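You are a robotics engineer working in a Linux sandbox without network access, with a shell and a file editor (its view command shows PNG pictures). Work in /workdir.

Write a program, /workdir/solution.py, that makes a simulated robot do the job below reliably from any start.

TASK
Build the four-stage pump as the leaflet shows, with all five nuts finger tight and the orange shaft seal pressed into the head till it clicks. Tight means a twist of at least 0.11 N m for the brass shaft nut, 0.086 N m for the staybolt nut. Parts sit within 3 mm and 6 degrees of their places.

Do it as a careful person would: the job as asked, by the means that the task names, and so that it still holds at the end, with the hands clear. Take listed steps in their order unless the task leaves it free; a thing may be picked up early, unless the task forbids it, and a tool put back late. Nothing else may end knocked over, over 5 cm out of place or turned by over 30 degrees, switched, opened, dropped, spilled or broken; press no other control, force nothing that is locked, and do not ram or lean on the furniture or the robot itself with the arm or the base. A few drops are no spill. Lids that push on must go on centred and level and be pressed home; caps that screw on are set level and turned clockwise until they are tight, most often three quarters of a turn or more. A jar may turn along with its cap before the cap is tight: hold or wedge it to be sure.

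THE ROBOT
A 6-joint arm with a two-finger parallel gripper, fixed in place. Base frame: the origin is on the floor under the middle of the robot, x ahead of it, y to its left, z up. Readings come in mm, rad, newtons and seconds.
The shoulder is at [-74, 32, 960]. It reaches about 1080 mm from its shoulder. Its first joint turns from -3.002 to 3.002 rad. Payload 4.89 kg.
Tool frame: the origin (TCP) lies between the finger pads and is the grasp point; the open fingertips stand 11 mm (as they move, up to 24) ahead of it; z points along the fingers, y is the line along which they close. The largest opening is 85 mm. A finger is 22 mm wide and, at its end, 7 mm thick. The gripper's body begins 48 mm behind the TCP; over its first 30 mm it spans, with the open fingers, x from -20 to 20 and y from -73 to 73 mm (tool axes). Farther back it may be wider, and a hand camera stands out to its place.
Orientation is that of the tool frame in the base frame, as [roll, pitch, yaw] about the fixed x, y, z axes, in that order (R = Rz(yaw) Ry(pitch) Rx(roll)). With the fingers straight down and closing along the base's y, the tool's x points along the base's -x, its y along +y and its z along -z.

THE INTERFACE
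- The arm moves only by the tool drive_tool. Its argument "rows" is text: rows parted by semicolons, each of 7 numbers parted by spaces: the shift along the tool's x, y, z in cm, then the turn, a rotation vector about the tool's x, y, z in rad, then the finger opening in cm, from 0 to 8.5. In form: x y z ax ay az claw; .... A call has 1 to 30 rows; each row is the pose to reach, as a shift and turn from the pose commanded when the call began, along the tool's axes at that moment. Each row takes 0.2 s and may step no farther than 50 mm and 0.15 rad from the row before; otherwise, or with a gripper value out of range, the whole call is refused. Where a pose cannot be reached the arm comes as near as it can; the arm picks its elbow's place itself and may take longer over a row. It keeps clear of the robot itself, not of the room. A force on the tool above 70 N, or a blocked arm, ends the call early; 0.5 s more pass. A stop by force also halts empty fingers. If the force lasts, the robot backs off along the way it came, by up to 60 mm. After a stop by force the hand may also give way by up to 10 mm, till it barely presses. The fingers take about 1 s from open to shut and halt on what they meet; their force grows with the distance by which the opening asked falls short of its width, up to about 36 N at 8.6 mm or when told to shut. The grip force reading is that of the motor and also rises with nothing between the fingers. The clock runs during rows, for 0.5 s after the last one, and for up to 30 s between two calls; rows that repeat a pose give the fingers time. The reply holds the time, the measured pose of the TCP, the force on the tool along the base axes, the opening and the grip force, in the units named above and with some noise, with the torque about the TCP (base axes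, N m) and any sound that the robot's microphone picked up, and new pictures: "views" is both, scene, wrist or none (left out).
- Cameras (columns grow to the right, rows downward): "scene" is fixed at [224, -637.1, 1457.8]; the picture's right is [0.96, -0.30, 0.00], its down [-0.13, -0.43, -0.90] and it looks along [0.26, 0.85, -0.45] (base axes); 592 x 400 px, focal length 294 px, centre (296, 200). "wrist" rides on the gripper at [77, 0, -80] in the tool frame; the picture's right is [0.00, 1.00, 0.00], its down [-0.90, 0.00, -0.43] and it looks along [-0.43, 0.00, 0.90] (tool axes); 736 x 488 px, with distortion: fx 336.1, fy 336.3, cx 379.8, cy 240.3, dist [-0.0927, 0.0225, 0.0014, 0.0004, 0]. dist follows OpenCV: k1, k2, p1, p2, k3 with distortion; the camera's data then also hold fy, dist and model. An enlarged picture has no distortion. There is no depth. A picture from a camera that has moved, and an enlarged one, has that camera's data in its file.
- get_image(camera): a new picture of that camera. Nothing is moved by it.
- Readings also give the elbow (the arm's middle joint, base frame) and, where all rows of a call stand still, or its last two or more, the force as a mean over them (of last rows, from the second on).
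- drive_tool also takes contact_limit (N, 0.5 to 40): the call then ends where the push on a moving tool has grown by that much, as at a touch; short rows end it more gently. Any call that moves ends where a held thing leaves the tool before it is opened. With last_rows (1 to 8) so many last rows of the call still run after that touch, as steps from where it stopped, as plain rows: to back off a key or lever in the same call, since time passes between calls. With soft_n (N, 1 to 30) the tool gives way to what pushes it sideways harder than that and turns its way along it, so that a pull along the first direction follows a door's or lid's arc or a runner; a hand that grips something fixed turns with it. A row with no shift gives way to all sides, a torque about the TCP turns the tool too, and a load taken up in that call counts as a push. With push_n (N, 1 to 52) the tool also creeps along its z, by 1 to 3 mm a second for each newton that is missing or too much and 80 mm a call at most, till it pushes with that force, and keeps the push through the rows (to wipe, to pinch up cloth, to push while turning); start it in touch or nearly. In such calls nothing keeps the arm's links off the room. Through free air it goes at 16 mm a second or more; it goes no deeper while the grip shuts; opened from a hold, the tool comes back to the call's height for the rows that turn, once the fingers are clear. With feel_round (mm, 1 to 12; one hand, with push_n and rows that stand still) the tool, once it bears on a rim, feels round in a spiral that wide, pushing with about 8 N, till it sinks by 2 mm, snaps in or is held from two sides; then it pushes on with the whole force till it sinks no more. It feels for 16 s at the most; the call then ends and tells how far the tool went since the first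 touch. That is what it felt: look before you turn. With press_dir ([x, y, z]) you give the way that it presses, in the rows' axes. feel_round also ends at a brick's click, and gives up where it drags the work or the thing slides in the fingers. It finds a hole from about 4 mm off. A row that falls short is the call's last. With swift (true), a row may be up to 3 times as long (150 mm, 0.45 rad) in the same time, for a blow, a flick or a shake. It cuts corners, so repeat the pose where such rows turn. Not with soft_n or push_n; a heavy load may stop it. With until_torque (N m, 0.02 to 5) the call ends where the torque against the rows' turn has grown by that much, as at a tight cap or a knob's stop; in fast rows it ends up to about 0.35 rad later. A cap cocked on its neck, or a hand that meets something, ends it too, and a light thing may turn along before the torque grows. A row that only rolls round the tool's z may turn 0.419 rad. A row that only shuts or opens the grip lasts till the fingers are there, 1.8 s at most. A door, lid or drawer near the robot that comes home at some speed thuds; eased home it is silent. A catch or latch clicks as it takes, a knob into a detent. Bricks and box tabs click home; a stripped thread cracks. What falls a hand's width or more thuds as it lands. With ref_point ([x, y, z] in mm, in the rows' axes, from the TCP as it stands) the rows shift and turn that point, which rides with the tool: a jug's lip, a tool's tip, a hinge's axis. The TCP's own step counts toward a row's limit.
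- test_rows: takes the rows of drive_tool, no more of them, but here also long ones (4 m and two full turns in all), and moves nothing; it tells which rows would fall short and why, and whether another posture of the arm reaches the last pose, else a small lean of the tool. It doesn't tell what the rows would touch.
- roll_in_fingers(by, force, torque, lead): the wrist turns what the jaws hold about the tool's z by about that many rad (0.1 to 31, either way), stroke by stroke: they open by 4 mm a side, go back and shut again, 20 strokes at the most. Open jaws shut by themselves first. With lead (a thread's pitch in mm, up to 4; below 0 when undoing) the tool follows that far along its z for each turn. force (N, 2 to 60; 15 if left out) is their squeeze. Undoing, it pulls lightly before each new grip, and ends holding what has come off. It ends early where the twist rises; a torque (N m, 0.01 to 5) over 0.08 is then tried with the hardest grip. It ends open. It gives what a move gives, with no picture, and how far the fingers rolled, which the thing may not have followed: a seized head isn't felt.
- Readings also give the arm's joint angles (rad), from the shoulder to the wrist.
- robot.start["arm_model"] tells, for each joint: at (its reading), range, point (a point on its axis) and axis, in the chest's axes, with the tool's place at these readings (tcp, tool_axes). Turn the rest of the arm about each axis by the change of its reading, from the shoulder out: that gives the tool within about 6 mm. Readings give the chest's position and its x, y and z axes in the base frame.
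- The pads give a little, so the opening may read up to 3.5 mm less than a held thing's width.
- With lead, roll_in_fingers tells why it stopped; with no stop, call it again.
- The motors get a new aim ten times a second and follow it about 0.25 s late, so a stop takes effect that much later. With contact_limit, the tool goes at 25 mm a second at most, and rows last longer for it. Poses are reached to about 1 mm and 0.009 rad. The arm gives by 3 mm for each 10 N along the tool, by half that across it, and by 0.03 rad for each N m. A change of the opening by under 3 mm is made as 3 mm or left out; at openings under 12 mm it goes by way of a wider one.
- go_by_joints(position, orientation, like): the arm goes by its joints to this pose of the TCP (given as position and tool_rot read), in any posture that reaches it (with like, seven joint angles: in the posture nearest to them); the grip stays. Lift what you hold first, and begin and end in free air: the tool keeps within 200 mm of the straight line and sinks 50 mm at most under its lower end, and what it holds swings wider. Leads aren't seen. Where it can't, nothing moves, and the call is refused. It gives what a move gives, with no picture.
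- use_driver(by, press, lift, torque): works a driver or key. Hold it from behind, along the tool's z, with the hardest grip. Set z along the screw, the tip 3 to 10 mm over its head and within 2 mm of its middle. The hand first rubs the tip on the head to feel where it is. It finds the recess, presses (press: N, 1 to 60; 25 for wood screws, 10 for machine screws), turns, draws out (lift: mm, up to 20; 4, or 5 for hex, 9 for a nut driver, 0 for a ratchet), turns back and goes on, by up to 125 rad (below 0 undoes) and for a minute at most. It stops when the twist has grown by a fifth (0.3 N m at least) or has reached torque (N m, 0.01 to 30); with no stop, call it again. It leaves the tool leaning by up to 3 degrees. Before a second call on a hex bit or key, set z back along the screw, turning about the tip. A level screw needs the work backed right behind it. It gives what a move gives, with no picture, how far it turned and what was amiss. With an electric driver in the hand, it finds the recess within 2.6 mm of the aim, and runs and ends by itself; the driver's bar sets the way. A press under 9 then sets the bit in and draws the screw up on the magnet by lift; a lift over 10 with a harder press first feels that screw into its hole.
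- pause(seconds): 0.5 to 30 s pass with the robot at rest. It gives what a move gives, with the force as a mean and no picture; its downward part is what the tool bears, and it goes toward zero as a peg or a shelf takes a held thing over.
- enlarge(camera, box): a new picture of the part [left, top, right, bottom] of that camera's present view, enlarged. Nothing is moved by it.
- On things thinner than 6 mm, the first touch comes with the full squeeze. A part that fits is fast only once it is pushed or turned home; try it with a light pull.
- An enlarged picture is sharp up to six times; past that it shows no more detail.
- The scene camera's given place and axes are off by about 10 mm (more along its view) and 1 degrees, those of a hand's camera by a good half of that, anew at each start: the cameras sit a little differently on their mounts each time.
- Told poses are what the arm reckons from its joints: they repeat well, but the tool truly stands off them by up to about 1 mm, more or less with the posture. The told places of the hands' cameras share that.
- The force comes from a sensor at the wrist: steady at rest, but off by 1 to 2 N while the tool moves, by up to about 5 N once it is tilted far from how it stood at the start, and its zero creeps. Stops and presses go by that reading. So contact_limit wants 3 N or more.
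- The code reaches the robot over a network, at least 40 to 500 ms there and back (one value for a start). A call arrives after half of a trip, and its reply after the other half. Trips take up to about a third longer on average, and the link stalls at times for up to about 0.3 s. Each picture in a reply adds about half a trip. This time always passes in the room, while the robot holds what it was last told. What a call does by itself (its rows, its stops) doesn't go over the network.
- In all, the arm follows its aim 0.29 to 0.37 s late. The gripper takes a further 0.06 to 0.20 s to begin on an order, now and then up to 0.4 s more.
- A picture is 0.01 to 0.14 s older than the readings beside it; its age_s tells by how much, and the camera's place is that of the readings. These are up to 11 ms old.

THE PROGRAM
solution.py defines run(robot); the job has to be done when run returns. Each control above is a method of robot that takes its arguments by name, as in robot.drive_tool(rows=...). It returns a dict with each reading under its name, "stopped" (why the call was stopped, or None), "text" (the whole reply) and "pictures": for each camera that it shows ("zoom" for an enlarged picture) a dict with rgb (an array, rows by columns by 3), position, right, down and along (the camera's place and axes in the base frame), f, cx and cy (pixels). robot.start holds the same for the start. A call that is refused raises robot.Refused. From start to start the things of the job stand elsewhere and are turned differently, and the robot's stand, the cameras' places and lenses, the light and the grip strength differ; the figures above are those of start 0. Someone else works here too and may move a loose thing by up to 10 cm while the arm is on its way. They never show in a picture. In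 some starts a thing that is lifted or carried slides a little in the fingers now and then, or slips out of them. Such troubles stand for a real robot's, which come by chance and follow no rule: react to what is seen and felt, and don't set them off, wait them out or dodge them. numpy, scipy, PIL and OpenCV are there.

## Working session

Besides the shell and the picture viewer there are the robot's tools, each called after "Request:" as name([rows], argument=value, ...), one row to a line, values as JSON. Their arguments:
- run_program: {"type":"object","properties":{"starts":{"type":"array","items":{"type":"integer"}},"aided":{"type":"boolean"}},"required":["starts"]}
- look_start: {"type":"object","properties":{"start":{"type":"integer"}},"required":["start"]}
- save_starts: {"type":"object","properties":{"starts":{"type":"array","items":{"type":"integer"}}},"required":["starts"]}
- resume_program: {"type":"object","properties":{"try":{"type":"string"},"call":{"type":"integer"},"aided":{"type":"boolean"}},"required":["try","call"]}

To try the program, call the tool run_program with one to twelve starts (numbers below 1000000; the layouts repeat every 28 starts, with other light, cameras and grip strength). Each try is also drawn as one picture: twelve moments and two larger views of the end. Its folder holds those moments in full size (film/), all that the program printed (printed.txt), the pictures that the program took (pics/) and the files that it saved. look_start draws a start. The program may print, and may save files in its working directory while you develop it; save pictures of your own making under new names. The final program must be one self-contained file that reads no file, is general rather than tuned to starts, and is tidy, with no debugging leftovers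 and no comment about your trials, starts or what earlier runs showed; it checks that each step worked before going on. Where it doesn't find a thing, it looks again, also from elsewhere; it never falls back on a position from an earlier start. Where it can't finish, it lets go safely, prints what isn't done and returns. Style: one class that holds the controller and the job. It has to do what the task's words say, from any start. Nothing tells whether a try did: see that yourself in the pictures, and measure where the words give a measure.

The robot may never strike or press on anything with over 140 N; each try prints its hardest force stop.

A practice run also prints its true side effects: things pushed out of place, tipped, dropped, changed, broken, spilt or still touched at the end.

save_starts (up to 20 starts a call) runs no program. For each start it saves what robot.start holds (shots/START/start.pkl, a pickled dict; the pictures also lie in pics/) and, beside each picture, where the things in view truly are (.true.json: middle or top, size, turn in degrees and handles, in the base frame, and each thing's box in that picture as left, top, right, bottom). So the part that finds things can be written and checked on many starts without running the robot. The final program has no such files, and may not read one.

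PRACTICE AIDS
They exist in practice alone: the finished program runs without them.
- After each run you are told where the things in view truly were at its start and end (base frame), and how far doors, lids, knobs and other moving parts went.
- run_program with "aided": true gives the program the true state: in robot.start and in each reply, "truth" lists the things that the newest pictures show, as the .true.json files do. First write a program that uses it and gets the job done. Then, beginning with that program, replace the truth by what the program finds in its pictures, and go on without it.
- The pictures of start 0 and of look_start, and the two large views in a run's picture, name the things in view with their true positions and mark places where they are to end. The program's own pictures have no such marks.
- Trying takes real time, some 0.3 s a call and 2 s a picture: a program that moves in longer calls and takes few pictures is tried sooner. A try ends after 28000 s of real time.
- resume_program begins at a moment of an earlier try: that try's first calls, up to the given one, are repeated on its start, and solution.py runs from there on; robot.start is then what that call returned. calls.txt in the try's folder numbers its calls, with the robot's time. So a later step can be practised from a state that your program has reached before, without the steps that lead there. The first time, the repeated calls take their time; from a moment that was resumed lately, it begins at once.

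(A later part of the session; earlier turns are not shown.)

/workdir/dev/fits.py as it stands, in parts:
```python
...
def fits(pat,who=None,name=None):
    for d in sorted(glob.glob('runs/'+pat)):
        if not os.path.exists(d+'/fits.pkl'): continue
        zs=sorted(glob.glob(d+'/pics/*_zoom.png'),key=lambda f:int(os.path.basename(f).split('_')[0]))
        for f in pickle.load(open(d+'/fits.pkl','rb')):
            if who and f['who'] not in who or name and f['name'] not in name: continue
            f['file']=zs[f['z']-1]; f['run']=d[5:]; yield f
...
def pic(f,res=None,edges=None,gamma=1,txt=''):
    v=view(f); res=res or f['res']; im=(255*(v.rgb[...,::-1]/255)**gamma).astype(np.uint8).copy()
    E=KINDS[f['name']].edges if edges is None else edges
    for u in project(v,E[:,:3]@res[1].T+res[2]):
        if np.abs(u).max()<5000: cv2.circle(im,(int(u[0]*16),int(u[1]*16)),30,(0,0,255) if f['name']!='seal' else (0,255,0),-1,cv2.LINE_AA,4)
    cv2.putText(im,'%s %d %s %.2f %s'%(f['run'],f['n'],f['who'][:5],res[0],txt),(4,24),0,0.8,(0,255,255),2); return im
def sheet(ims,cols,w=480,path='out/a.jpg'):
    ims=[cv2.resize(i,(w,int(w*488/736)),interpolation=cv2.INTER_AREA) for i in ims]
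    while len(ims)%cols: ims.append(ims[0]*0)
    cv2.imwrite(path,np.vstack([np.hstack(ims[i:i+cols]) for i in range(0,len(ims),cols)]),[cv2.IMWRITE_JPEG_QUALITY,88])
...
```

```bash
cd /workdir && cat dev/pump.py | sed -n '521,1000p'
```

```text
        score, rot, self.base = max((refine(view, BASE, rot @ turn(UP * quarter), place, [5, 5, 5, .01, .01, .05], (3, 1.5, 0.8))
                                     for quarter in (0, np.pi / 2)), key=lambda fit: fit[0])
        self.yaw = azimuth + wrap(yaw_of(rot) + np.pi / 2 - azimuth, np.pi)
        return score > 0.5

    def calibrate(self):
        """Fit the camera's true place on the hand and the base's pose to pictures from several sides."""
        azimuth, views = self.polar(self.base)[1], []

        def errors(x):
            self.mount_error, self.base, self.yaw = x[:6], x[6:9], x[9]
            misses = [softened(misfit(*self.camera(*told), BASE, self.base_rot(), self.base, rays), 0.3 * weights, 0.5)
                      for told, rays, weights in views]
            return np.concatenate([*misses, x[:3] / 5, x[3:6] / 0.01])

        for swing, lean in [(1.0, 0), (2.0, 0), (1.2, 0.3), (0, -0.45), (-1.2, 0.3), (-2.2, 0), (-1.1, 0), (0, 0)]:
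            rot = upright(azimuth + swing, lean)
            self.drive(self.arc(self.base + 150 * UP - 95 * rot[:, 2], rot), rest=2)
            view = self.look_at_base(self.base, 10)
            _, rot, place = best_match(view, BASE, [(self.base_rot(), self.base + rise * UP) for rise in (-3, 0, 3)], 16, 1.0)
            score, rot, place = refine(view, BASE, rot, place, [3, 3, 3, .01, .01, .01], (3, 1.5, 0.8))
            if score > 0.4:
                views.append((view.told, *trace(view, BASE, rot, place, 0.8)))
                errors(least_squares(errors, np.r_[self.mount_error, self.base, self.yaw], x_scale="jac").x)
        return len(views) >= 5

    def missing(self):
        return [name for name in KINDS if sum(part.name == name for part in self.parts) < sum(step[0] == name for step in self.steps)]

    def survey(self, swing=0.0):
        """Search the bench until all the parts that are still needed are known, first where one was last seen."""
        stations = list(self.on_base([(*station, 0) for station in STATIONS]))
        if self.last_seen is not None:
            stations.insert(0, np.r_[self.last_seen[:2], self.base[2]])
            self.last_seen = None
        for station in stations:
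            names = self.missing()
            if not names:
                return
            azimuth = self.polar(station)[1] + swing
            radius, bearing = self.polar(station + 90 * upright(azimuth)[:, 0])
            self.opening = 85.0
            self.travel(self.at_polar(np.clip(radius, 380, 780), bearing, self.base[2] + 360), upright(azimuth))
            self.map_bench(station)
            leads = []
            for corner in ring(152, 0, 4):
                view = self.look((ring(190, 0, 4) + corner) @ turn(UP * azimuth).T + station)
                leads += [lead for name in names for lead in spot_parts(view, name, self.base[2])]
            tried = []
            for _, name, place in sorted(leads, key=lambda lead: (-max(KINDS[lead[1]].radius, 12), -lead[0])):
                taken = any(apart(part.place, place) < max(part.kind.radius, 15) for part in self.parts
                            if part.kind.radius + 3 > KINDS[name].radius)
                on_pump = (abs((place - self.base) @ self.base_rot())[:2] < [80, 75]).all()
                if not taken and not on_pump and not any(other == name and apart(at, place) < 5 for other, at in tried):
                    tried.append((name, place))
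                    self.identify(name, place)

    def identify(self, name, place):
        """Take a close picture of a lead and list the part that it shows, if any."""
        radius = KINDS[name].radius
        view = self.look_at_part(KINDS[name], place)
        fits = [(*fit_part(view, kind, [(EYE, place)], 4, kind.yaws, [1, 1, 1, 0, 0, .05]), other) for other, kind in KINDS.items()
                if abs(kind.radius - radius) < 3 and tint_suits(view, kind, place)]
        score, rot, place, name = max(fits, key=lambda fit: fit[0], default=(0, None, None, None))
        if score > (0.42 if name == "sleeve" else 0.5):
            self.parts = [part for part in self.parts if apart(part.place, place) > radius]
            self.parts.append(Record(name=name, kind=KINDS[name], place=np.r_[place[:2], self.base[2]], yaw=yaw_of(rot), foiled=[]))

    def map_bench(self, station):
        """Extend the map of the bench top; a wide patch behind the pump that isn't bare is the leaflet, leaning back."""
        cells = square(MAP_HALF, MAP_CELL)
        places = self.on_base(cells)
        self.bare |= bare_patch(self.look(), places, apart(places, station) < 160)
        covered = ~self.bare & (distance_from(distance_from(self.bare) > 100) < 140)
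        self.bench_cells = places[::5, ::5][distance_from(covered)[::5, ::5] > 90]
        behind = np.cumsum(covered & (cells[..., 1] > 130), 0) * MAP_CELL
        tops = np.dstack([places[..., :2], self.base[2] + 5 + 2.5 * behind])[::8, ::8]
        standing = (covered & (behind > 0) & (behind < 110))[::8, ::8]
        self.scenery = [(x, y, self.yaw, 8, 8, 0, top) for x, y, top in tops[standing]]

    def sight(self, part):
        """Measure a listed part anew from where the hand is."""
        view = self.look_at_part(part.kind, part.place)
        score, rot, place = fit_part(view, part.kind, [(turn(UP * part.yaw), part.place)], 5, part.kind.yaws, [1, 1, .1, 0, 0, .05])
        if score < 0.38:
            self.parts, self.last_seen = self.others(part), part.place
            raise RuntimeError(f"the {part.name} isn't where it was")
        part.place = np.r_[place[:2], self.base[2]]
        part.yaw += wrap(yaw_of(rot) - part.yaw, part.kind.period or 2 * np.pi)

    def others(self, part):
        return [other for other in self.parts if other is not part]

    # Picking up and setting down

    def grasp_pose(self, part, grasp):
        kind, yaw, lean = part.kind, part.yaw + grasp.swing, grasp.lean
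        tips = [np.clip(20 * lean, -7, 7), kind.offset, kind.depth * np.cos(lean) + 11 * abs(np.sin(lean))]
        rot = upright(yaw, lean)
        return part.place + turn(UP * yaw) @ tips - rot[:, 2] * fingertip(kind.width), rot

    def hover_pose(self, part, grasp):
        place, rot = self.grasp_pose(part, grasp)
        return place + (112 - part.kind.depth) * UP, rot

    def choose_grasp(self, part):
        """The best way to take a part; it is direct if the part can go on the pump without a second grip."""
        kind, options = part.kind, []
        for k in range(36):
            aligned = kind.period != HEX or k % 6 == 0
            for lean in np.arange(-4, 5) * 0.15:
                grasp = Record(part=part, swing=k * np.pi / 18, lean=lean, direct=aligned and lean == 0)
                place, rot = self.grasp_pose(part, grasp)
                wound = abs(wrap(yaw_of(rot) - self.heading(place)))
                foiled = sum(0.1 / (0.1 + np.linalg.norm(turn_of(rot.T @ tried))) for tried in part.foiled)
                grasp.cost = 40 * (not grasp.direct) + 10 * (not aligned) + 40 * abs(lean) + 3 * wound + 60 * foiled
                if wound < 2.9 and self.overreach(place, rot) < 0:
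                    options.append(grasp)
        blocks, best = self.blocks(without=part), Record(part=part, cost=np.inf)
        for grasp in sorted(options, key=lambda option: option.cost):
            if grasp.cost >= best.cost:
                break
            place, rot = self.grasp_pose(part, grasp)
            penalties = {}
            for slack, penalty in ((7, 0), (3.5, 5)):
                opening = min(kind.width + 2 * slack + 2, 85)
                clear = self.clearance(place, rot, opening, blocks)
                penalties[opening] = penalty + 6 * max(6 - clear, 0) + 100 * (clear < 2.5) + 100 * (clear < 0)
            grasp.opening = min(penalties, key=penalties.get)
            grasp.cost += penalties[grasp.opening]
            if grasp.cost < best.cost and self.reachable(self.route(*self.hover_pose(part, grasp)) + [(place, rot)]):
                best = grasp
        return best

    def reachable(self, poses):
        poses = poses[::-len(poses) // 28][::-1]
        return "fall short" not in self.robot.test_rows(rows=self.rows(poses))["text"]

    def pick(self, grasp):
        """Look at the part from above and again from between the fingers, then grip and lift it."""
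        part, kind = grasp.part, grasp.part.kind
        if grasp.cost == np.inf:
            raise LookupError(f"the {part.name} is out of reach")
        self.opening = grasp.opening
        self.travel(*self.hover_pose(part, grasp))
        self.sight(part)
        place, rot = self.grasp_pose(part, grasp)
        part.foiled.append(rot)
        if not self.drive([(place + 60 * UP * (kind.height < 50) + 25 * UP, rot), (place, rot)], contact_limit=6):
            if self.position[2] > place[2] + 2:
                raise RuntimeError(f"the fingers were stopped above the {part.name}")
        if apart(place, self.position) > 1:
            self.drive([(place, rot)])
        self.grip(0)
        self.parts, width = self.others(part), self.reply["gripper_width"]
        if not max(kind.width - 6, 2) < width < kind.width + 4:
            self.grip(grasp.opening)
            self.last_seen = part.place
            raise RuntimeError(f"the grip missed the {part.name}")
        place = (part.place - self.position) @ self.rot
        self.held = Record(name=part.name, kind=kind, width=width, tries=3 * grasp.direct,
                           rot=self.rot.T @ turn(UP * part.yaw), place=np.array([place[0], -kind.offset, place[2]]))
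        self.rise(self.position[2] + 20, step=10)

    def check_hold(self):
        held = self.held
        if held and ("left the tool" in self.reply["text"] or self.reply["gripper_width"] < max(held.width - 4, 1.5)):
            self.held, self.last_seen = None, self.position + self.rot @ held.place
            self.on_pump = held.name == self.steps[0][0] and apart(self.last_seen, self.on_base(self.steps[0][1])) < 60
            raise RuntimeError(f"the {held.name} slipped out of the fingers")

    def let_go(self):
        width, self.held = self.held.width, None
        self.grip(min(width + 9, 85))

    def carrying_pose(self, place, yaw):
        """The tool's pose that has the held part upright at this place, turned to this yaw."""
        rot = turn(UP * yaw) @ self.held.rot.T
        return place - rot @ self.held.place, rot

    def set_down(self):
        """Put the held part on the nearest roomy spot within easy reach."""
        held, spots, blocks = self.held, self.bench_cells, self.blocks()
        beside = gaps(spots, blocks)[0].min(1) - held.kind.radius
        radii = apart(spots, self.shoulder)
        cost = (apart(spots, self.position) + 12 * np.maximum(55 - beside, 0) + 12 * np.maximum(abs(radii - 620) - 220, 0)
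                + 6 * np.maximum(190 - apart(spots, self.base), 0))
        for spot in spots[cost.argsort()[:1500:3]]:
            yaw = yaw_of(self.rot @ held.rot) + self.polar(spot)[1] - yaw_of(self.rot)
            place, rot = self.carrying_pose(spot, yaw)
            if self.clearance(place, rot, held.width + 9, blocks) > 14 and self.reachable(self.route(place, rot)):
                break
        else:
            raise LookupError(f"there is no room for the {held.name}")
        self.travel(place + 35 * UP, rot)
        self.drive([(place - 3 * UP, rot)], contact_limit=5)
        if self.position[2] > place[2] + 22:
            self.bench_cells = spots[apart(spots, spot) > 50]
            raise RuntimeError(f"something is in the way of the {held.name}")
        self.let_go()
        self.parts.append(Record(name=held.name, kind=held.kind, place=spot, yaw=yaw, foiled=[]))
        self.rise(place[2] + 112 - held.kind.depth)

    def fetch(self, name):
        """Hold a part of this kind with an upright grip, after moving it to a handier spot if need be."""
        for _ in range(4):
            if self.held and self.held.name == name and self.held.tries:
                return
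            if self.held:
                self.set_down()
            if self.last_seen is not None:
                self.survey()
            for swing in (0, 1.3, -1.3):
                if not any(part.name == name for part in self.parts):
                    self.survey(swing)
            if name == "head":
                self.clear_round_pump()
            grasps = []
            for part in sorted(self.parts, key=lambda part: abs(apart(part.place, self.shoulder) - 600)):
                if part.name == name and not any(grasp.cost < 12 for grasp in grasps):
                    grasps.append(self.choose_grasp(part))
            if not grasps:
                raise LookupError(f"no {name} was found")
            self.pick(min(grasps, key=lambda option: option.cost))
        raise RuntimeError(f"the {name} can't be taken upright")

    def clear_round_pump(self):
        """Move the small parts that the head would make hard to get at."""
        for part in [part for part in self.parts if part.name != "head" and apart(part.place, self.base) < 170]:
            self.capped = True
            awkward = self.choose_grasp(part).cost > 25
            self.capped = False
            if awkward:
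                self.pick(self.choose_grasp(part))
                self.set_down()

    # Assembling

    def seat_pose(self, seat):
        """The tool's pose that has the held part on this seat, with the fingers between the staybolts."""
        yaw = yaw_of(upright(self.yaw) @ self.held.rot)
        if self.held.kind.period and not self.held.kind.lead:
            yaw -= wrap(yaw - self.yaw, self.held.kind.period)
        return self.carrying_pose(seat, yaw)

    def inspect_load(self):
        """Measure how the part sits in the fingers."""
        held, kind = self.held, self.held.kind
        rot, place = self.rot @ held.rot, self.position + self.rot @ held.place
        view = self.look_at_part(kind, place - 4 * UP, above=6)
        starts = [(rot, place + self.rot[:, 2] * slide) for slide in np.arange(-2, 9, 1.0)]
        score, rot, place = fit_part(view, kind, starts, 0.8, (0,), [.3, .3, 2, .01 + .02 * bool(kind.offset), .03, .03], self.rot)
        if score < 0.22:
            held.tries = 0
            raise RuntimeError(f"the {held.name} sits badly in the fingers")
        held.rot, held.place = self.rot.T @ rot, (place - self.position) @ self.rot

    def deliver(self, seat):
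        """Thread the held part on as far as the fingers can take it."""
        kind = self.held.kind
        above = np.r_[seat[:2], self.base[2] + SHAFT_TOP + 15]
        self.travel(*self.seat_pose(above))
        self.held.tries -= 1
        self.inspect_load()
        self.settle(*self.seat_pose(above - 11 * UP))
        place, rot = self.seat_pose(seat + kind.early * UP)
        palm_stop = self.base[2] + SHAFT_TOP - 46
        place[2] = max(place[2], palm_stop)
        free = place[2] == palm_stop or kind.early > 15
        self.drive([(place - (0 if free else 3) * UP, rot)], contact_limit=6 if kind.lead else 12)
        if self.position[2] > place[2] + 3:
            raise RuntimeError(f"the {self.held.name} caught on its way down")
        if free and apart(place, self.position) > 0.4:
            self.settle(place, rot)

    def roll(self, kind, by):
        """Turn the nut between the fingers by so much, or till it is tight: how far it went, and whether it is tight."""
        turned = 0.0
        for _ in range(5):
            reply = self.read(self.robot.roll_in_fingers(by=min(by - turned, 31), lead=kind.lead, torque=NUT_TORQUE))
            self.aim, self.opening = (self.position, self.rot), reply["gripper_width"]
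            turned += reply["fingers rolled"]
            if reply["stopped"] or turned > by - 0.6:
                break
        return turned, "rose to the torque" in reply["text"]

    def start_nut(self, kind, seat):
        """Start the held nut, centre the hand on the thread and run the nut down till it almost bears."""
        self.held = None
        self.roll(kind, 3)
        self.settle(np.r_[seat[:2], self.position[2]], upright(yaw_of(self.rot)))
        self.roll(kind, (kind.early - 0.6) / kind.lead * 2 * np.pi - 3)

    def turn_nut(self, kind, seat, found, by):
        """Take a nut that is on its thread by its flats and turn it on."""
        rot = upright(self.yaw + wrap(found.yaw - self.yaw, HEX))
        place = seat + (found.offset[2] + kind.depth + 1 + fingertip(kind.width)) * UP
        self.opening = kind.width + 12
        self.travel(place + 25 * UP, rot)
        self.settle(place + 12 * UP, rot)
        if not self.drive([(place, rot)], contact_limit=5) and self.position[2] > place[2] + 3:
            raise RuntimeError("the fingers were stopped above the nut")
        return self.roll(kind, by)

    def tighten(self, name):
        """Tighten the nuts of this kind crosswise, round after round, till none of them turns any more."""
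        kind, seats = KINDS[name], [self.on_base(seat) for other, seat in STEPS if other == name]
        firm = 0
        for seat in seats * 4:
            turned, tight = self.turn_nut(kind, seat, self.find_on_pump(name, seat), 15)
            firm = 0 if not tight else firm + 1 if turned < 0.8 else 1
            if firm == max(len(seats), 2):
                return
        raise RuntimeError(f"a {name} didn't get tight")

    def press_seal(self, seat):
        """Press the seal in till it clicks, with a fingertip on either side of the shaft."""
        self.opening = 12.6
        top = seat + (KINDS["seal"].height + fingertip(self.opening)) * UP
        self.travel(top + 25 * UP, upright(self.yaw))
        self.settle(top + 14 * UP, upright(self.yaw))
        self.drive([(top, upright(self.yaw))], contact_limit=5)
        for force in (25, 38):
            self.read(self.robot.drive_tool(rows=self.rows([self.aim] * 10), push_n=force))
            self.aim = self.position, self.rot
            if self.clicked:
                return
        raise RuntimeError("the seal didn't click")

    def find_on_pump(self, name, seat):
        """Look from above for the part on its rod: its yaw, and how far it is off its seat in the base's axes."""
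        kind = KINDS[name]
        self.rise(self.base[2] + SHAFT_TOP + 40)
        self.opening = max(self.opening, 50.0)
        for swing in (0, 1.5, -1.5):
            rot = upright(self.yaw + swing)
            self.travel(np.r_[seat[:2], self.base[2] + SHAFT_TOP + 45] + 25 * rot[:, 0], rot)
            view = self.look_at_part(kind, seat, margin=8, above=15)
            starts = [(turn(UP * self.yaw), seat + rise * UP) for rise in np.arange(-3, 18, 0.75 if kind.lead else 1.5)]
            play = 6 if name == "chamber" else 0.7
            yaws = kind.yaws if kind.period == HEX else (0,)
            score, rot, place = fit_part(view, kind, starts, play, yaws, [play / 2, play / 2, 3, .03, .03, .05])
            if score > 0.42:
                return Record(offset=(place - seat) @ self.base_rot(), yaw=yaw_of(rot))
        if self.on_pump:
            self.on_pump, self.last_seen = False, seat
        raise RuntimeError(f"the {name} isn't on the pump")

    def nudge(self, kind, seat, offset):
        """Push a chamber that rests off centre toward the shaft, from between the staybolts, till it drops in."""
        for axis in np.argsort(abs(offset[:2])):
            if abs(offset[axis]) < 0.7:
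                continue
            outward = self.base_rot()[:, axis] * np.sign(offset[axis])
            yaw = np.arctan2(-outward[1], -outward[0])
            rot = min((upright(yaw, 0.33), upright(yaw + np.pi, -0.33)), key=lambda r: abs(wrap(yaw_of(r) - self.heading(seat))))
            corner = rot @ [11 * np.sign(-outward @ rot[:, 0]), 0, fingertip(4)]
            home = seat + 18 * UP + (kind.radius - 0.3) * outward - corner
            self.opening = 4.0
            self.travel(home + 14 * outward + 60 * UP, rot)
            self.drive([(home + 10 * outward, rot)], contact_limit=5)
            self.drive([(home, rot)], step=1.5, contact_limit=6)
            self.drive([(home + 14 * outward, rot), (home + 14 * outward + 60 * UP, rot)])

    def install(self, name, seat):
        """Put a part on, unless it is on already, and see that it is down on its seat."""
        kind = KINDS[name]
        if not self.on_pump:
            self.fetch(name)
            self.clicked = False
            self.deliver(seat)
            self.on_pump = True
            if kind.lead:
                self.start_nut(kind, seat)
            else:
                self.let_go()
        found = self.find_on_pump(name, seat)
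        self.last_seen = None
        if name == "seal":
            self.press_seal(seat)
            found = self.find_on_pump(name, seat)
        for _ in range(4):
            if found.offset[2] < (4.2 if kind.lead else 3.2):
                return
            if kind.lead:
                self.turn_nut(kind, seat, found, (found.offset[2] - 1.5) / kind.lead * 2 * np.pi)
            elif name == "chamber":
                self.nudge(kind, seat, found.offset)
            found = self.find_on_pump(name, seat)
        raise RuntimeError(f"the {name} isn't down on its seat")

    def persist(self, action, *arguments):
        """Carry out a step, beginning it anew after each setback."""
        for _ in range(10):
            try:
                return action(*arguments)
            except (RuntimeError, self.robot.Refused) as setback:
                self.note(setback)
                self.withdraw()
        raise LookupError("the same step went wrong again and again")

    def note(self, setback):
        print(f"Trying again: {setback}")

    def withdraw(self):
        """Lift the hand straight out of whatever it is in."""
        try:
            near_pump = apart(self.position, self.base) < 70
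            self.rise(self.base[2] + (SHAFT_TOP + 45 if near_pump else 135))
        except RuntimeError:
            self.withdraw()

    def give_up(self, trouble):
        """Put down whatever is held, get clear and tell what is left to do."""
        try:
            if self.held:
                self.persist(lambda: self.held and self.set_down())
            if self.base is not None:
                self.withdraw()
        except (LookupError, self.robot.Refused) as further:
            print(f"The hand could not get clear: {further}.")
        print(f"Stopped: {trouble}. Not done: {', '.join(name for name, _ in self.steps)}.")

    def build(self):
        try:
            self.find_base()
            self.persist(self.survey)
            while self.steps:
                name, seat = self.steps[0]
                self.persist(self.install, name, self.on_base(seat))
                self.on_pump, self.capped = False, self.capped or name == "head"
                if KINDS[name].lead and self.steps[1][0] != name:
                    self.persist(self.tighten, name)
                self.steps.pop(0)
            self.rise(self.base[2] + 300)
            print("The pump is built.")
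        except (LookupError, self.robot.Refused) as trouble:
            self.give_up(trouble)


def run(robot):
    PumpBuilder(robot).build()
```

```bash
cd /workdir && cat dev/devlog.py && cat dev/t15.py && cat dev/mk.sh && cat dev/ed.py && cat dev/lg.sh && ls runs && nproc
```

```text
import os as _os, pickle as _pk, time as _time, traceback as _tb, sys as _sys
_LOG=open('log.txt','w'); _FITS=[]; PRE=(0,3,4,5,9,10,11,12,13,15,18); _J=[None]; _ODD=set()
np.set_printoptions(precision=2,suppress=True,linewidth=220)
def _say(*a):
    j=_J[0]; _LOG.write('%4d %6.1f '%(j.robot.n,j.reply['time'])+' '.join(str(x) for x in a)+'\n'); _LOG.flush()
class _Rob:
    def __init__(s,r): s.r=r; s.n=0; s.start=r.start; s.Refused=r.Refused; s.z=0; s.truth=None
    def __getattr__(s,name):
        f=getattr(s.r,name)
        def g(**k):
            try: d=f(**k)
            except s.Refused as e: _say('REFUSED',name,e); raise
            s.n+=1
            if name=='enlarge': s.z+=1
            if d.get('truth'): s.truth=d['truth']
            if name in('drive_tool','roll_in_fingers','pause'):
                ex=[l for l in d['text'].split('\n') if not l.startswith(('time','position','tool_rot','wrist_force','torque','gripper_','joint','elbow','chest','mean force'))]
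                _say('   ',name[:5],{a:b for a,b in k.items() if a!='rows'} or '',np.array(d['position']),'F',d['wrist_force'],'w',d['gripper_width'],' | '.join(ex)[:170])
            if 'leant' in d['text']: _J[0].setbacks.append('LEANT@%d'%s.n)
            if name=='test_rows' and 'short' in d['text']: _say('    test',d['text'][:150].replace('\n',' '))
            return d
        return g
_fit0=fit_part
def fit_part(view,kind,starts,half,yaws,leeway,axes=EYE):
    r=_fit0(view,kind,starts,half,yaws,leeway,axes); who=_sys._getframe(1).f_code.co_name; j=_J[0]
    name=[n for n,k in KINDS.items() if k is kind][0]
    _FITS.append(dict(who=who,name=name,z=view.z,view={k:v for k,v in vars(view).items() if k!='rgb'},starts=starts,half=half,yaws=yaws,leeway=leeway,axes=axes,res=r,tool=(j.position,j.rot),n=j.robot.n,base=(j.base,j.yaw)))
    ref=starts[0][1] if len(starts)==1 else starts[2][1]
    _say('fit',who,name,'%.2f'%r[0],r[2],'d',(r[2]-ref)@axes,'turn',np.degrees(turn_of(r[1]@starts[0][0].T)@axes))
    return r
class Dev(PumpBuilder):
    def look(s,points=None):
        v=super().look(points); v.z=s.robot.z; return v
    def note(s,e): _say('SETBACK',e); s.setbacks.append('%d:%s'%(len(STEPS)-len(s.steps),e))
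    def install(s,name,seat):
        k=len(STEPS)-len(s.steps); _say('STEP',k,name)
        if not _os.path.exists('state%02d.pkl'%k): _pk.dump({a:b for a,b in vars(s).items() if a not in('robot','reply','bare','find_base')}|{'bare':np.packbits(s.bare)},open('state%02d.pkl'%k,'wb')); _pk.dump(_FITS,open('fits.pkl','wb'))
        if k>=STOP: raise LookupError('dev stop')
        if PRE and k in PRE and k not in _ODD:
            _ODD.add(k); s.pre(name,seat)
        super().install(name,seat)
    def pick(s,g):
        _say('PICK',g.part.name,g.part.place,'r %.0f'%s.polar(g.part.place)[0],{k:round(float(v),2) for k,v in vars(g).items() if k!='part'}); super().pick(g)
    def find_on_pump(s,name,seat):
        r=super().find_on_pump(name,seat); T=s.robot.truth or []; T=T.get('things',[]) if isinstance(T,dict) else T
        _say('ONPUMP',r.offset,'yaw %.1f'%np.degrees(wrap(r.yaw,HEX)),[(t['name'].split()[-1],(np.array(t['centre'])-s.base).round().tolist(),t['tilt']) for t in T if apart(np.array(t['centre']),seat)<25 and t['centre'][2]>seat[2]-3 and name in t['name']]); return r
    def pre(s,name,seat):
        kind=KINDS[name]; rot=upright(s.yaw); s.opening=max(s.opening,50.); s.travel(np.r_[seat[:2],s.base[2]+SHAFT_TOP+45]+25*rot[:,0],rot)
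        view=s.look_at_part(kind,seat,margin=8,above=15)
        starts=[(turn(UP*s.yaw),seat+rise*UP) for rise in np.arange(-3,18,0.75 if kind.lead else 1.5)]; play=6 if name=='chamber' else 0.7
        fit_part(view,kind,starts,play,kind.yaws if kind.period==HEX else (0,),[play/2,play/2,3,.03,.03,.05])
    def tighten(s,name): _say('TIGHTEN'); super().tighten(name)
    def identify(s,name,place):
        n=len(s.parts); super().identify(name,place)
        T=s.robot.truth or []; T=T.get('things',[]) if isinstance(T,dict) else T
        for t in T:
            if t.get('tilt',0)>8 and 'leaflet' not in t['name'] and str(t) not in _ODD: _ODD.add(str(t)); _say('TILTED',t['name'],(np.array(t['centre'])-s.base)@s.base_rot(),t['tilt'])
    def nudge(s,*a): _say('NUDGE'); s.setbacks.append('%d:nudge'%(len(STEPS)-len(s.steps))); super().nudge(*a)
    def let_go(s):
        _say('LETGO',s.held.name,(s.position+s.rot@s.held.place-s.base)@s.base_rot(),'held',s.held.place); super().let_go()
    def set_down(s): _say('SET DOWN'); super().set_down()
    def survey(s,swing=0.0):
        _say('SURVEY',s.missing(),swing); super().survey(swing); _say('SURVEYED missing',s.missing(),len(s.parts),'base',s.base,s.yaw)
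def run(robot):
    if RESUME and 'wrist' not in robot.start.get('pictures',{}):
        r=robot.get_image(camera='wrist'); robot.start={**robot.start,**r,'arm_model':{'point':[[60,0,0]]}}
    j=Dev(_Rob(robot)); _J[0]=j; j.setbacks=[]
    if RESUME:
        st=_pk.load(open(RESUME,'rb')); st['bare']=np.unpackbits(st['bare'])[:j.bare.size].reshape(j.bare.shape).astype(bool)
        for p in st['parts']: p.kind=KINDS[p.name]
        [st.pop(k) for k in ('position','rot','aim')]; st['opening']=j.opening; vars(j).update(st); j.find_base=lambda:None; j.setbacks=[]
    try: j.build()
    finally: _pk.dump(_FITS,open('fits.pkl','wb')); print(j.setbacks)
import sys; sys.path.insert(0,'dev')
from fits import *
import json
def truth(run):
    s=int(run.split('start')[1])%28; T=[]
    for f in glob.glob(f'shots/{s}/pics/*.true.json'):
        d=json.load(open(f)); T+=d['things'] if isinstance(d,dict) else d
    return T
def hexturn(v,rot,place,step=0.15):
    cells=square(8.4,step,11.7)
    flat=sample(brightness(v,place,step),project(v,cells@rot.T+place))
    gy,gx=np.gradient(flat); g=np.nan_to_num(gx+1j*gy); r=np.hypot(cells[...,0],cells[...,1])
    rad=(cells[...,0]+1j*cells[...,1])/np.maximum(r,1e-6)
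    w=np.abs(g)**2/(np.abs(g)**2+0.04**2)*(r>6)*(r<8.4)*(abs((g/np.maximum(abs(g),1e-9)*rad.conj()).real)>0.8)
    z=(w*np.exp(6j*np.angle(g))).sum()
    return np.angle(z)/6, abs(z)/w.sum()
HEXE=flats([6.75]*6,11.7,-1,7,10,HEX/2)
def scan(v,rot,place):
    s,r,p=best_match(v,HEXE,[(rot,place)],0.6,0.2,np.arange(-HEX/2,HEX/2,0.035))
    return turn_of(rot.T@r)[2],s
R={}
for f in fits('02[27]_*',['sight','identify','inspect_load','find_on_pump'],['impeller']):
    if f['res'][0]<0.4: continue
    v=view(f); _,rot,place=f['res']; a,q=hexturn(v,rot,place); b,s=scan(v,rot,place)
    if f['who'] in('sight','identify'):
        T=[t for t in truth(f['run']) if 'impeller' in t['name'] and apart(np.array(t['centre']),place)<4]
        if not T: continue
        ref=np.radians(T[0].get('turn',T[0].get('yaw',0)))
    elif f['who']=='find_on_pump': ref=f['base'][1]
    else: ref=yaw_of(rot)
    e=[np.degrees(wrap(yaw_of(rot)+d-ref,HEX)) for d in (0,a,b)]
    R.setdefault(f['who'],[]).append([*e,q,s,f['n'],int(f['run'].split('start')[1])])
for k,v in R.items():
    v=np.array(v); print(k,len(v)); print(' p0',v[:,:5].min(0),'\n p10',np.percentile(v[:,:5],10,0),'\n med',np.median(v[:,:5],0),'\n p90',np.percentile(v[:,:5],90,0),'\n max',v[:,:5].max(0))
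    print(v[(abs(v[:,:3]-np.median(v[:,:3],0))>4).any(1)][:12])
#!/bin/sh
# usage: mk.sh [STOP] [RESUME]
cd /workdir; { cat dev/pump.py; echo "STOP=${1:-99}; RESUME='${2:-}'"; cat dev/devlog.py; } > solution.py; python3 -m py_compile solution.py
import re
class Ed:
    def __init__(s,p='/workdir/dev/pump.py'): s.p=p; s.t=open(p).read()
    def rep(s,a,b):
        assert s.t.count(a)==1,(s.t.count(a),a); s.t=s.t.replace(a,b)
    def fn(s,name,new):
        m=re.search(r'^( *)def %s\('%name,s.t,re.M); assert m,name; ind=len(m.group(1))
        rest=s.t[m.end():]; e=re.search(r'\n\n+(?= {0,%d}\S)'%ind,rest); end=m.end()+(e.start() if e else len(rest))
        s.t=s.t[:m.start()]+new.strip('\n')+s.t[end:] if new.strip() else s.t[:m.start()]+s.t[end:].lstrip('\n')
    def save(s): open(s.p,'w').write(s.t)
#!/bin/sh
# lg.sh run from to
awk "/STEP $2 /{p=1} /STEP $3 /{if(p&&!q)exit} p" runs/$1/log.txt | sed -e 's/stopped in row \([0-9]*\): the force on the tool changed.*/TOUCH/' -e "s/{'contact_limit': \([0-9]*\)}/cl\1/" -e "s/'lead': [0-9.]*, 'torque': 0.2//" -e 's/  */ /g' | cut -c1-${4:-200}
002_start1
004_start7
005_start7
006_start7
007_start7
008_start7
009_start7
010_start7
011_start7
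012_start7
013_start7
014_start7
015_start7
016_start0
016_start8
017_start12
017_start16
017_start19
017_start2
017_start20
017_start21
017_start22
017_start24
017_start4
017_start5
017_start7
017_start9
018_start7
019_start0
020_start0
021_start0
021_start21
021_start7
022_start0
022_start1
022_start10
022_start2
022_start21
022_start3
022_start4
022_start5
022_start6
022_start7
022_start8
022_start9
023_start5
024_start6
025_start5
026_start5
027_start11
027_start12
027_start13
027_start14
027_start15
027_start16
027_start17
027_start18
027_start19
027_start20
027_start22
027_start3
2
```

```bash
cd /workdir && cat dev/fits.py && ls runs/027_start18 | head -40 && grep -n "STEP\|SETBACK\|ONPUMP" runs/027_start18/log.txt | tail -30
```

```text
import sys,glob,pickle,os
sys.path.insert(0,'/workdir/dev')
from pump import *
np.set_printoptions(precision=2,suppress=True,linewidth=220)
def fits(pat,who=None,name=None):
    for d in sorted(glob.glob('runs/'+pat)):
        if not os.path.exists(d+'/fits.pkl'): continue
        zs=sorted(glob.glob(d+'/pics/*_zoom.png'),key=lambda f:int(os.path.basename(f).split('_')[0]))
        for f in pickle.load(open(d+'/fits.pkl','rb')):
            if who and f['who'] not in who or name and f['name'] not in name: continue
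            f['file']=zs[f['z']-1]; f['run']=d[5:]; yield f
def view(f): return Record(**f['view'],rgb=cv2.imread(f['file'])[...,::-1].astype(np.float32))
def pic(f,res=None,edges=None,gamma=1,txt=''):
    v=view(f); res=res or f['res']; im=(255*(v.rgb[...,::-1]/255)**gamma).astype(np.uint8).copy()
    E=KINDS[f['name']].edges if edges is None else edges
    for u in project(v,E[:,:3]@res[1].T+res[2]):
        if np.abs(u).max()<5000: cv2.circle(im,(int(u[0]*16),int(u[1]*16)),30,(0,0,255) if f['name']!='seal' else (0,255,0),-1,cv2.LINE_AA,4)
    cv2.putText(im,'%s %d %s %.2f %s'%(f['run'],f['n'],f['who'][:5],res[0],txt),(4,24),0,0.8,(0,255,255),2); return im
def sheet(ims,cols,w=480,path='out/a.jpg'):
    ims=[cv2.resize(i,(w,int(w*488/736)),interpolation=cv2.INTER_AREA) for i in ims]
    while len(ims)%cols: ims.append(ims[0]*0)
    cv2.imwrite(path,np.vstack([np.hstack(ims[i:i+cols]) for i in range(0,len(ims),cols)]),[cv2.IMWRITE_JPEG_QUALITY,88])
if __name__=='__main__':
    a=sys.argv[1:]+['','','','','']
    F=list(fits(a[0],a[1].split(',') if a[1] else None,a[2].split(',') if a[2] else None))
    if a[3]: F=[f for f in F if eval(a[3])]
    print(len(F)); sheet([pic(f) for f in F[:24]],4)
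calls.txt
film
film.png
fits.pkl
log.txt
pics
printed.txt
solution.py
state00.pkl
state01.pkl
state02.pkl
state03.pkl
state04.pkl
state05.pkl
state06.pkl
state07.pkl
state08.pkl
state09.pkl
state10.pkl
368: 357  517.1 ONPUMP [-0.08  0.32 10.36] yaw -4.6 [('impeller', [0.0, -0.0, 132.0], 1)]
369: 357  517.1 SETBACK the impeller isn't down on its seat
371: 358  518.6 STEP 10 impeller
374: 360  520.0 ONPUMP [-0.11  0.36 10.15] yaw 5.2 [('impeller', [0.0, -0.0, 132.0], 1)]
377: 362  521.9 ONPUMP [-0.09  0.31 10.44] yaw -4.5 [('impeller', [0.0, -0.0, 132.0], 1)]
380: 364  523.8 ONPUMP [-0.2   0.41 10.15] yaw -4.2 [('impeller', [0.0, -0.0, 132.0], 1)]
383: 366  525.7 ONPUMP [ 0.01  0.4  10.48] yaw -4.0 [('impeller', [0.0, -0.0, 132.0], 1)]
386: 368  527.5 ONPUMP [-0.02  0.37 10.51] yaw -4.3 [('impeller', [0.0, -0.0, 132.0], 1)]
387: 368  527.5 SETBACK the impeller isn't down on its seat
388: 368  527.5 STEP 10 impeller
391: 370  529.4 ONPUMP [-0.19  0.11 10.34] yaw -4.6 [('impeller', [0.0, -0.0, 132.0], 1)]
394: 372  531.3 ONPUMP [-0.08  0.17 10.4 ] yaw -4.1 [('impeller', [0.0, -0.0, 132.0], 1)]
397: 374  533.1 ONPUMP [-0.15  0.25 10.28] yaw -4.2 [('impeller', [0.0, -0.0, 132.0], 1)]
400: 376  535.0 ONPUMP [-0.1   0.2  10.23] yaw -4.1 [('impeller', [0.0, -0.0, 132.0], 1)]
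403: 378  536.9 ONPUMP [-0.09  0.4  10.19] yaw 4.3 [('impeller', [0.0, -0.0, 132.0], 1)]
404: 378  536.9 SETBACK the impeller isn't down on its seat
406: 379  538.4 STEP 10 impeller
409: 381  539.8 ONPUMP [-0.19  0.18 10.25] yaw -4.6 [('impeller', [0.0, -0.0, 132.0], 1)]
412: 383  541.7 ONPUMP [-0.16  0.09 10.54] yaw -4.4 [('impeller', [0.0, -0.0, 132.0], 1)]
415: 385  543.6 ONPUMP [-0.18  0.35 10.39] yaw 4.8 [('impeller', [0.0, -0.0, 132.0], 1)]
418: 387  545.5 ONPUMP [-0.12  0.16 10.24] yaw -4.4 [('impeller', [0.0, -0.0, 132.0], 1)]
421: 389  547.3 ONPUMP [-0.2   0.29 10.26] yaw -4.3 [('impeller', [0.0, -0.0, 132.0], 1)]
422: 389  547.3 SETBACK the impeller isn't down on its seat
424: 390  548.8 STEP 10 impeller
427: 392  550.3 ONPUMP [-0.18  0.31 10.29] yaw -4.3 [('impeller', [0.0, -0.0, 132.0], 1)]
430: 394  552.1 ONPUMP [-0.18  0.36 10.19] yaw 4.1 [('impeller', [0.0, -0.0, 132.0], 1)]
433: 396  554.0 ONPUMP [-0.03  0.19 10.25] yaw -4.3 [('impeller', [0.0, -0.0, 132.0], 1)]
436: 398  555.9 ONPUMP [-0.2   0.23 10.12] yaw -4.2 [('impeller', [0.0, -0.0, 132.0], 1)]
439: 400  557.8 ONPUMP [ 0.08  0.18 10.46] yaw -4.4 [('impeller', [0.0, -0.0, 132.0], 1)]
440: 400  557.8 SETBACK the impeller isn't down on its seat
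```

```bash
cd /workdir && sed -i 's/PRE=(0,3,4,5,9,10,11,12,13,15,18)/PRE=()/' dev/devlog.py && python3 dev/t15.py 2>&1 | tail -60; python3 - <<'E'
import sys; sys.path.insert(0,'dev')
from fits import *
F=list(fits('027_start18',['sight','inspect_load','find_on_pump'],['impeller']))
print([(f['n'],f['who']) for f in F][:20])
G=[f for f in F if f['n']>=280][:4]
sheet([pic(f) for f in G],2,w=700)
E
```

```text
 [-29.96 -29.88 -29.88   0.7    0.94  55.     1.  ]
 [ 28.32 -29.87 -29.6    0.83   0.99  31.    10.  ]
 [ 29.77 -29.71  29.85   0.82   0.98  32.    10.  ]
 [ 23.18 -29.93  29.27   0.78   0.97  33.    10.  ]
 [-26.04  29.87 -29.97   0.8    0.98  54.    10.  ]
 [ 27.63  29.54  29.72   0.83   0.99  30.     2.  ]]
sight 96
 p0 [-29.96 -29.98 -29.95   0.7    0.68] 
 p10 [-29.78 -29.9  -29.74   0.77   0.96] 
 med [26.1  29.4  28.14  0.82  0.99] 
 p90 [29.63 29.89 29.74  0.84  0.99] 
 max [29.97 29.99 29.99  0.86  0.99]
[[-29.65  29.8  -29.57   0.81   0.99  76.     0.  ]
 [-29.72  29.46 -29.64   0.82   0.99 125.     0.  ]
 [-27.5  -29.96 -29.43   0.83   0.99 176.     0.  ]
 [-27.95 -29.76 -29.87   0.79   0.93 236.     0.  ]
 [-26.83 -29.3  -28.75   0.79   0.97 124.     1.  ]
 [ 27.9  -29.56  29.98   0.8    0.97 229.     1.  ]
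 [ 28.6  -29.9  -29.32   0.84   0.96  87.    10.  ]
 [-28.19 -29.88  29.88   0.82   0.98 133.    10.  ]
 [-27.82  29.78 -29.74   0.86   0.96 182.    10.  ]
 [ 29.16 -29.57  29.24   0.85   0.97 239.    10.  ]
 [-29.81 -29.66 -29.73   0.82   0.98  79.    21.  ]
 [ 26.62 -29.85 -29.29   0.8    0.98 153.    21.  ]]
inspect_load 97
 p0 [ 0.   -5.79 -5.94  0.69  0.66] 
 p10 [ 0.   -1.32  0.08  0.72  0.7 ] 
 med [0.   0.04 0.08 0.75 0.88] 
 p90 [0.   2.96 4.09 0.81 0.97] 
 max [ 0.   13.41 12.11  0.83  0.98]
[[  0.     2.82   4.09   0.74   0.7  215.     3.  ]
 [  0.     2.81   4.09   0.75   0.77  81.     4.  ]
 [  0.     5.92   6.1    0.73   0.73 136.     6.  ]
 [  0.     4.47   4.09   0.72   0.66 143.     6.  ]
 [  0.    -5.79  -5.94   0.69   0.83 287.     8.  ]
 [  0.    -2.26  -3.93   0.75   0.88 283.    11.  ]
 [  0.     3.71   4.09   0.72   0.74 129.    13.  ]
 [  0.     2.91   4.09   0.77   0.87  81.    15.  ]
 [  0.     5.26   6.1    0.77   0.84 250.    16.  ]
 [  0.     4.97   6.1    0.72   0.96 134.    18.  ]
 [  0.    13.41  12.11   0.73   0.84 291.    18.  ]
 [  0.     5.32   4.09   0.74   0.9  205.    20.  ]]
find_on_pump 145
 p0 [-9.26 -3.4  -3.45  0.33  0.56] 
 p10 [-0.69 -0.9  -0.66  0.39  0.59] 
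 med [0.54 0.63 0.62 0.48 0.69] 
 p90 [10.94 10.41 10.84  0.51  0.83] 
 max [20.13 10.73 12.7   0.59  0.85]
[[ -1.52  -3.4   -3.45   0.43   0.6  137.     8.  ]
 [  6.49  -0.23  -1.45   0.46   0.7  281.    12.  ]
 [  6.86   0.53  -1.08   0.41   0.7  239.    14.  ]
 [ -9.26  -1.99   0.85   0.45   0.6  145.    16.  ]
 [ -1.47  -2.07  -3.4    0.48   0.7  256.    16.  ]
 [  7.74  -0.31  -0.2    0.48   0.69 246.    17.  ]
 [ 19.2    9.82  11.26   0.5    0.84 297.    18.  ]
 [ 10.39  10.31  10.47   0.48   0.81 299.    18.  ]
 [ 15.7   10.42  11.77   0.48   0.82 301.    18.  ]
 [ 10.58  10.22  10.66   0.49   0.83 303.    18.  ]
 [ 10.6   10.26  10.68   0.49   0.81 305.    18.  ]
 [ 10.5   10.24  10.58   0.49   0.82 308.    18.  ]]
[(129, 'sight'), (134, 'inspect_load'), (142, 'find_on_pump'), (182, 'sight'), (187, 'inspect_load'), (195, 'find_on_pump'), (233, 'sight'), (238, 'inspect_load'), (246, 'find_on_pump'), (285, 'sight'), (291, 'inspect_load'), (297, 'find_on_pump'), (299, 'find_on_pump'), (301, 'find_on_pump'), (303, 'find_on_pump'), (305, 'find_on_pump'), (308, 'find_on_pump'), (310, 'find_on_pump'), (312, 'find_on_pump'), (314, 'find_on_pump')]
```

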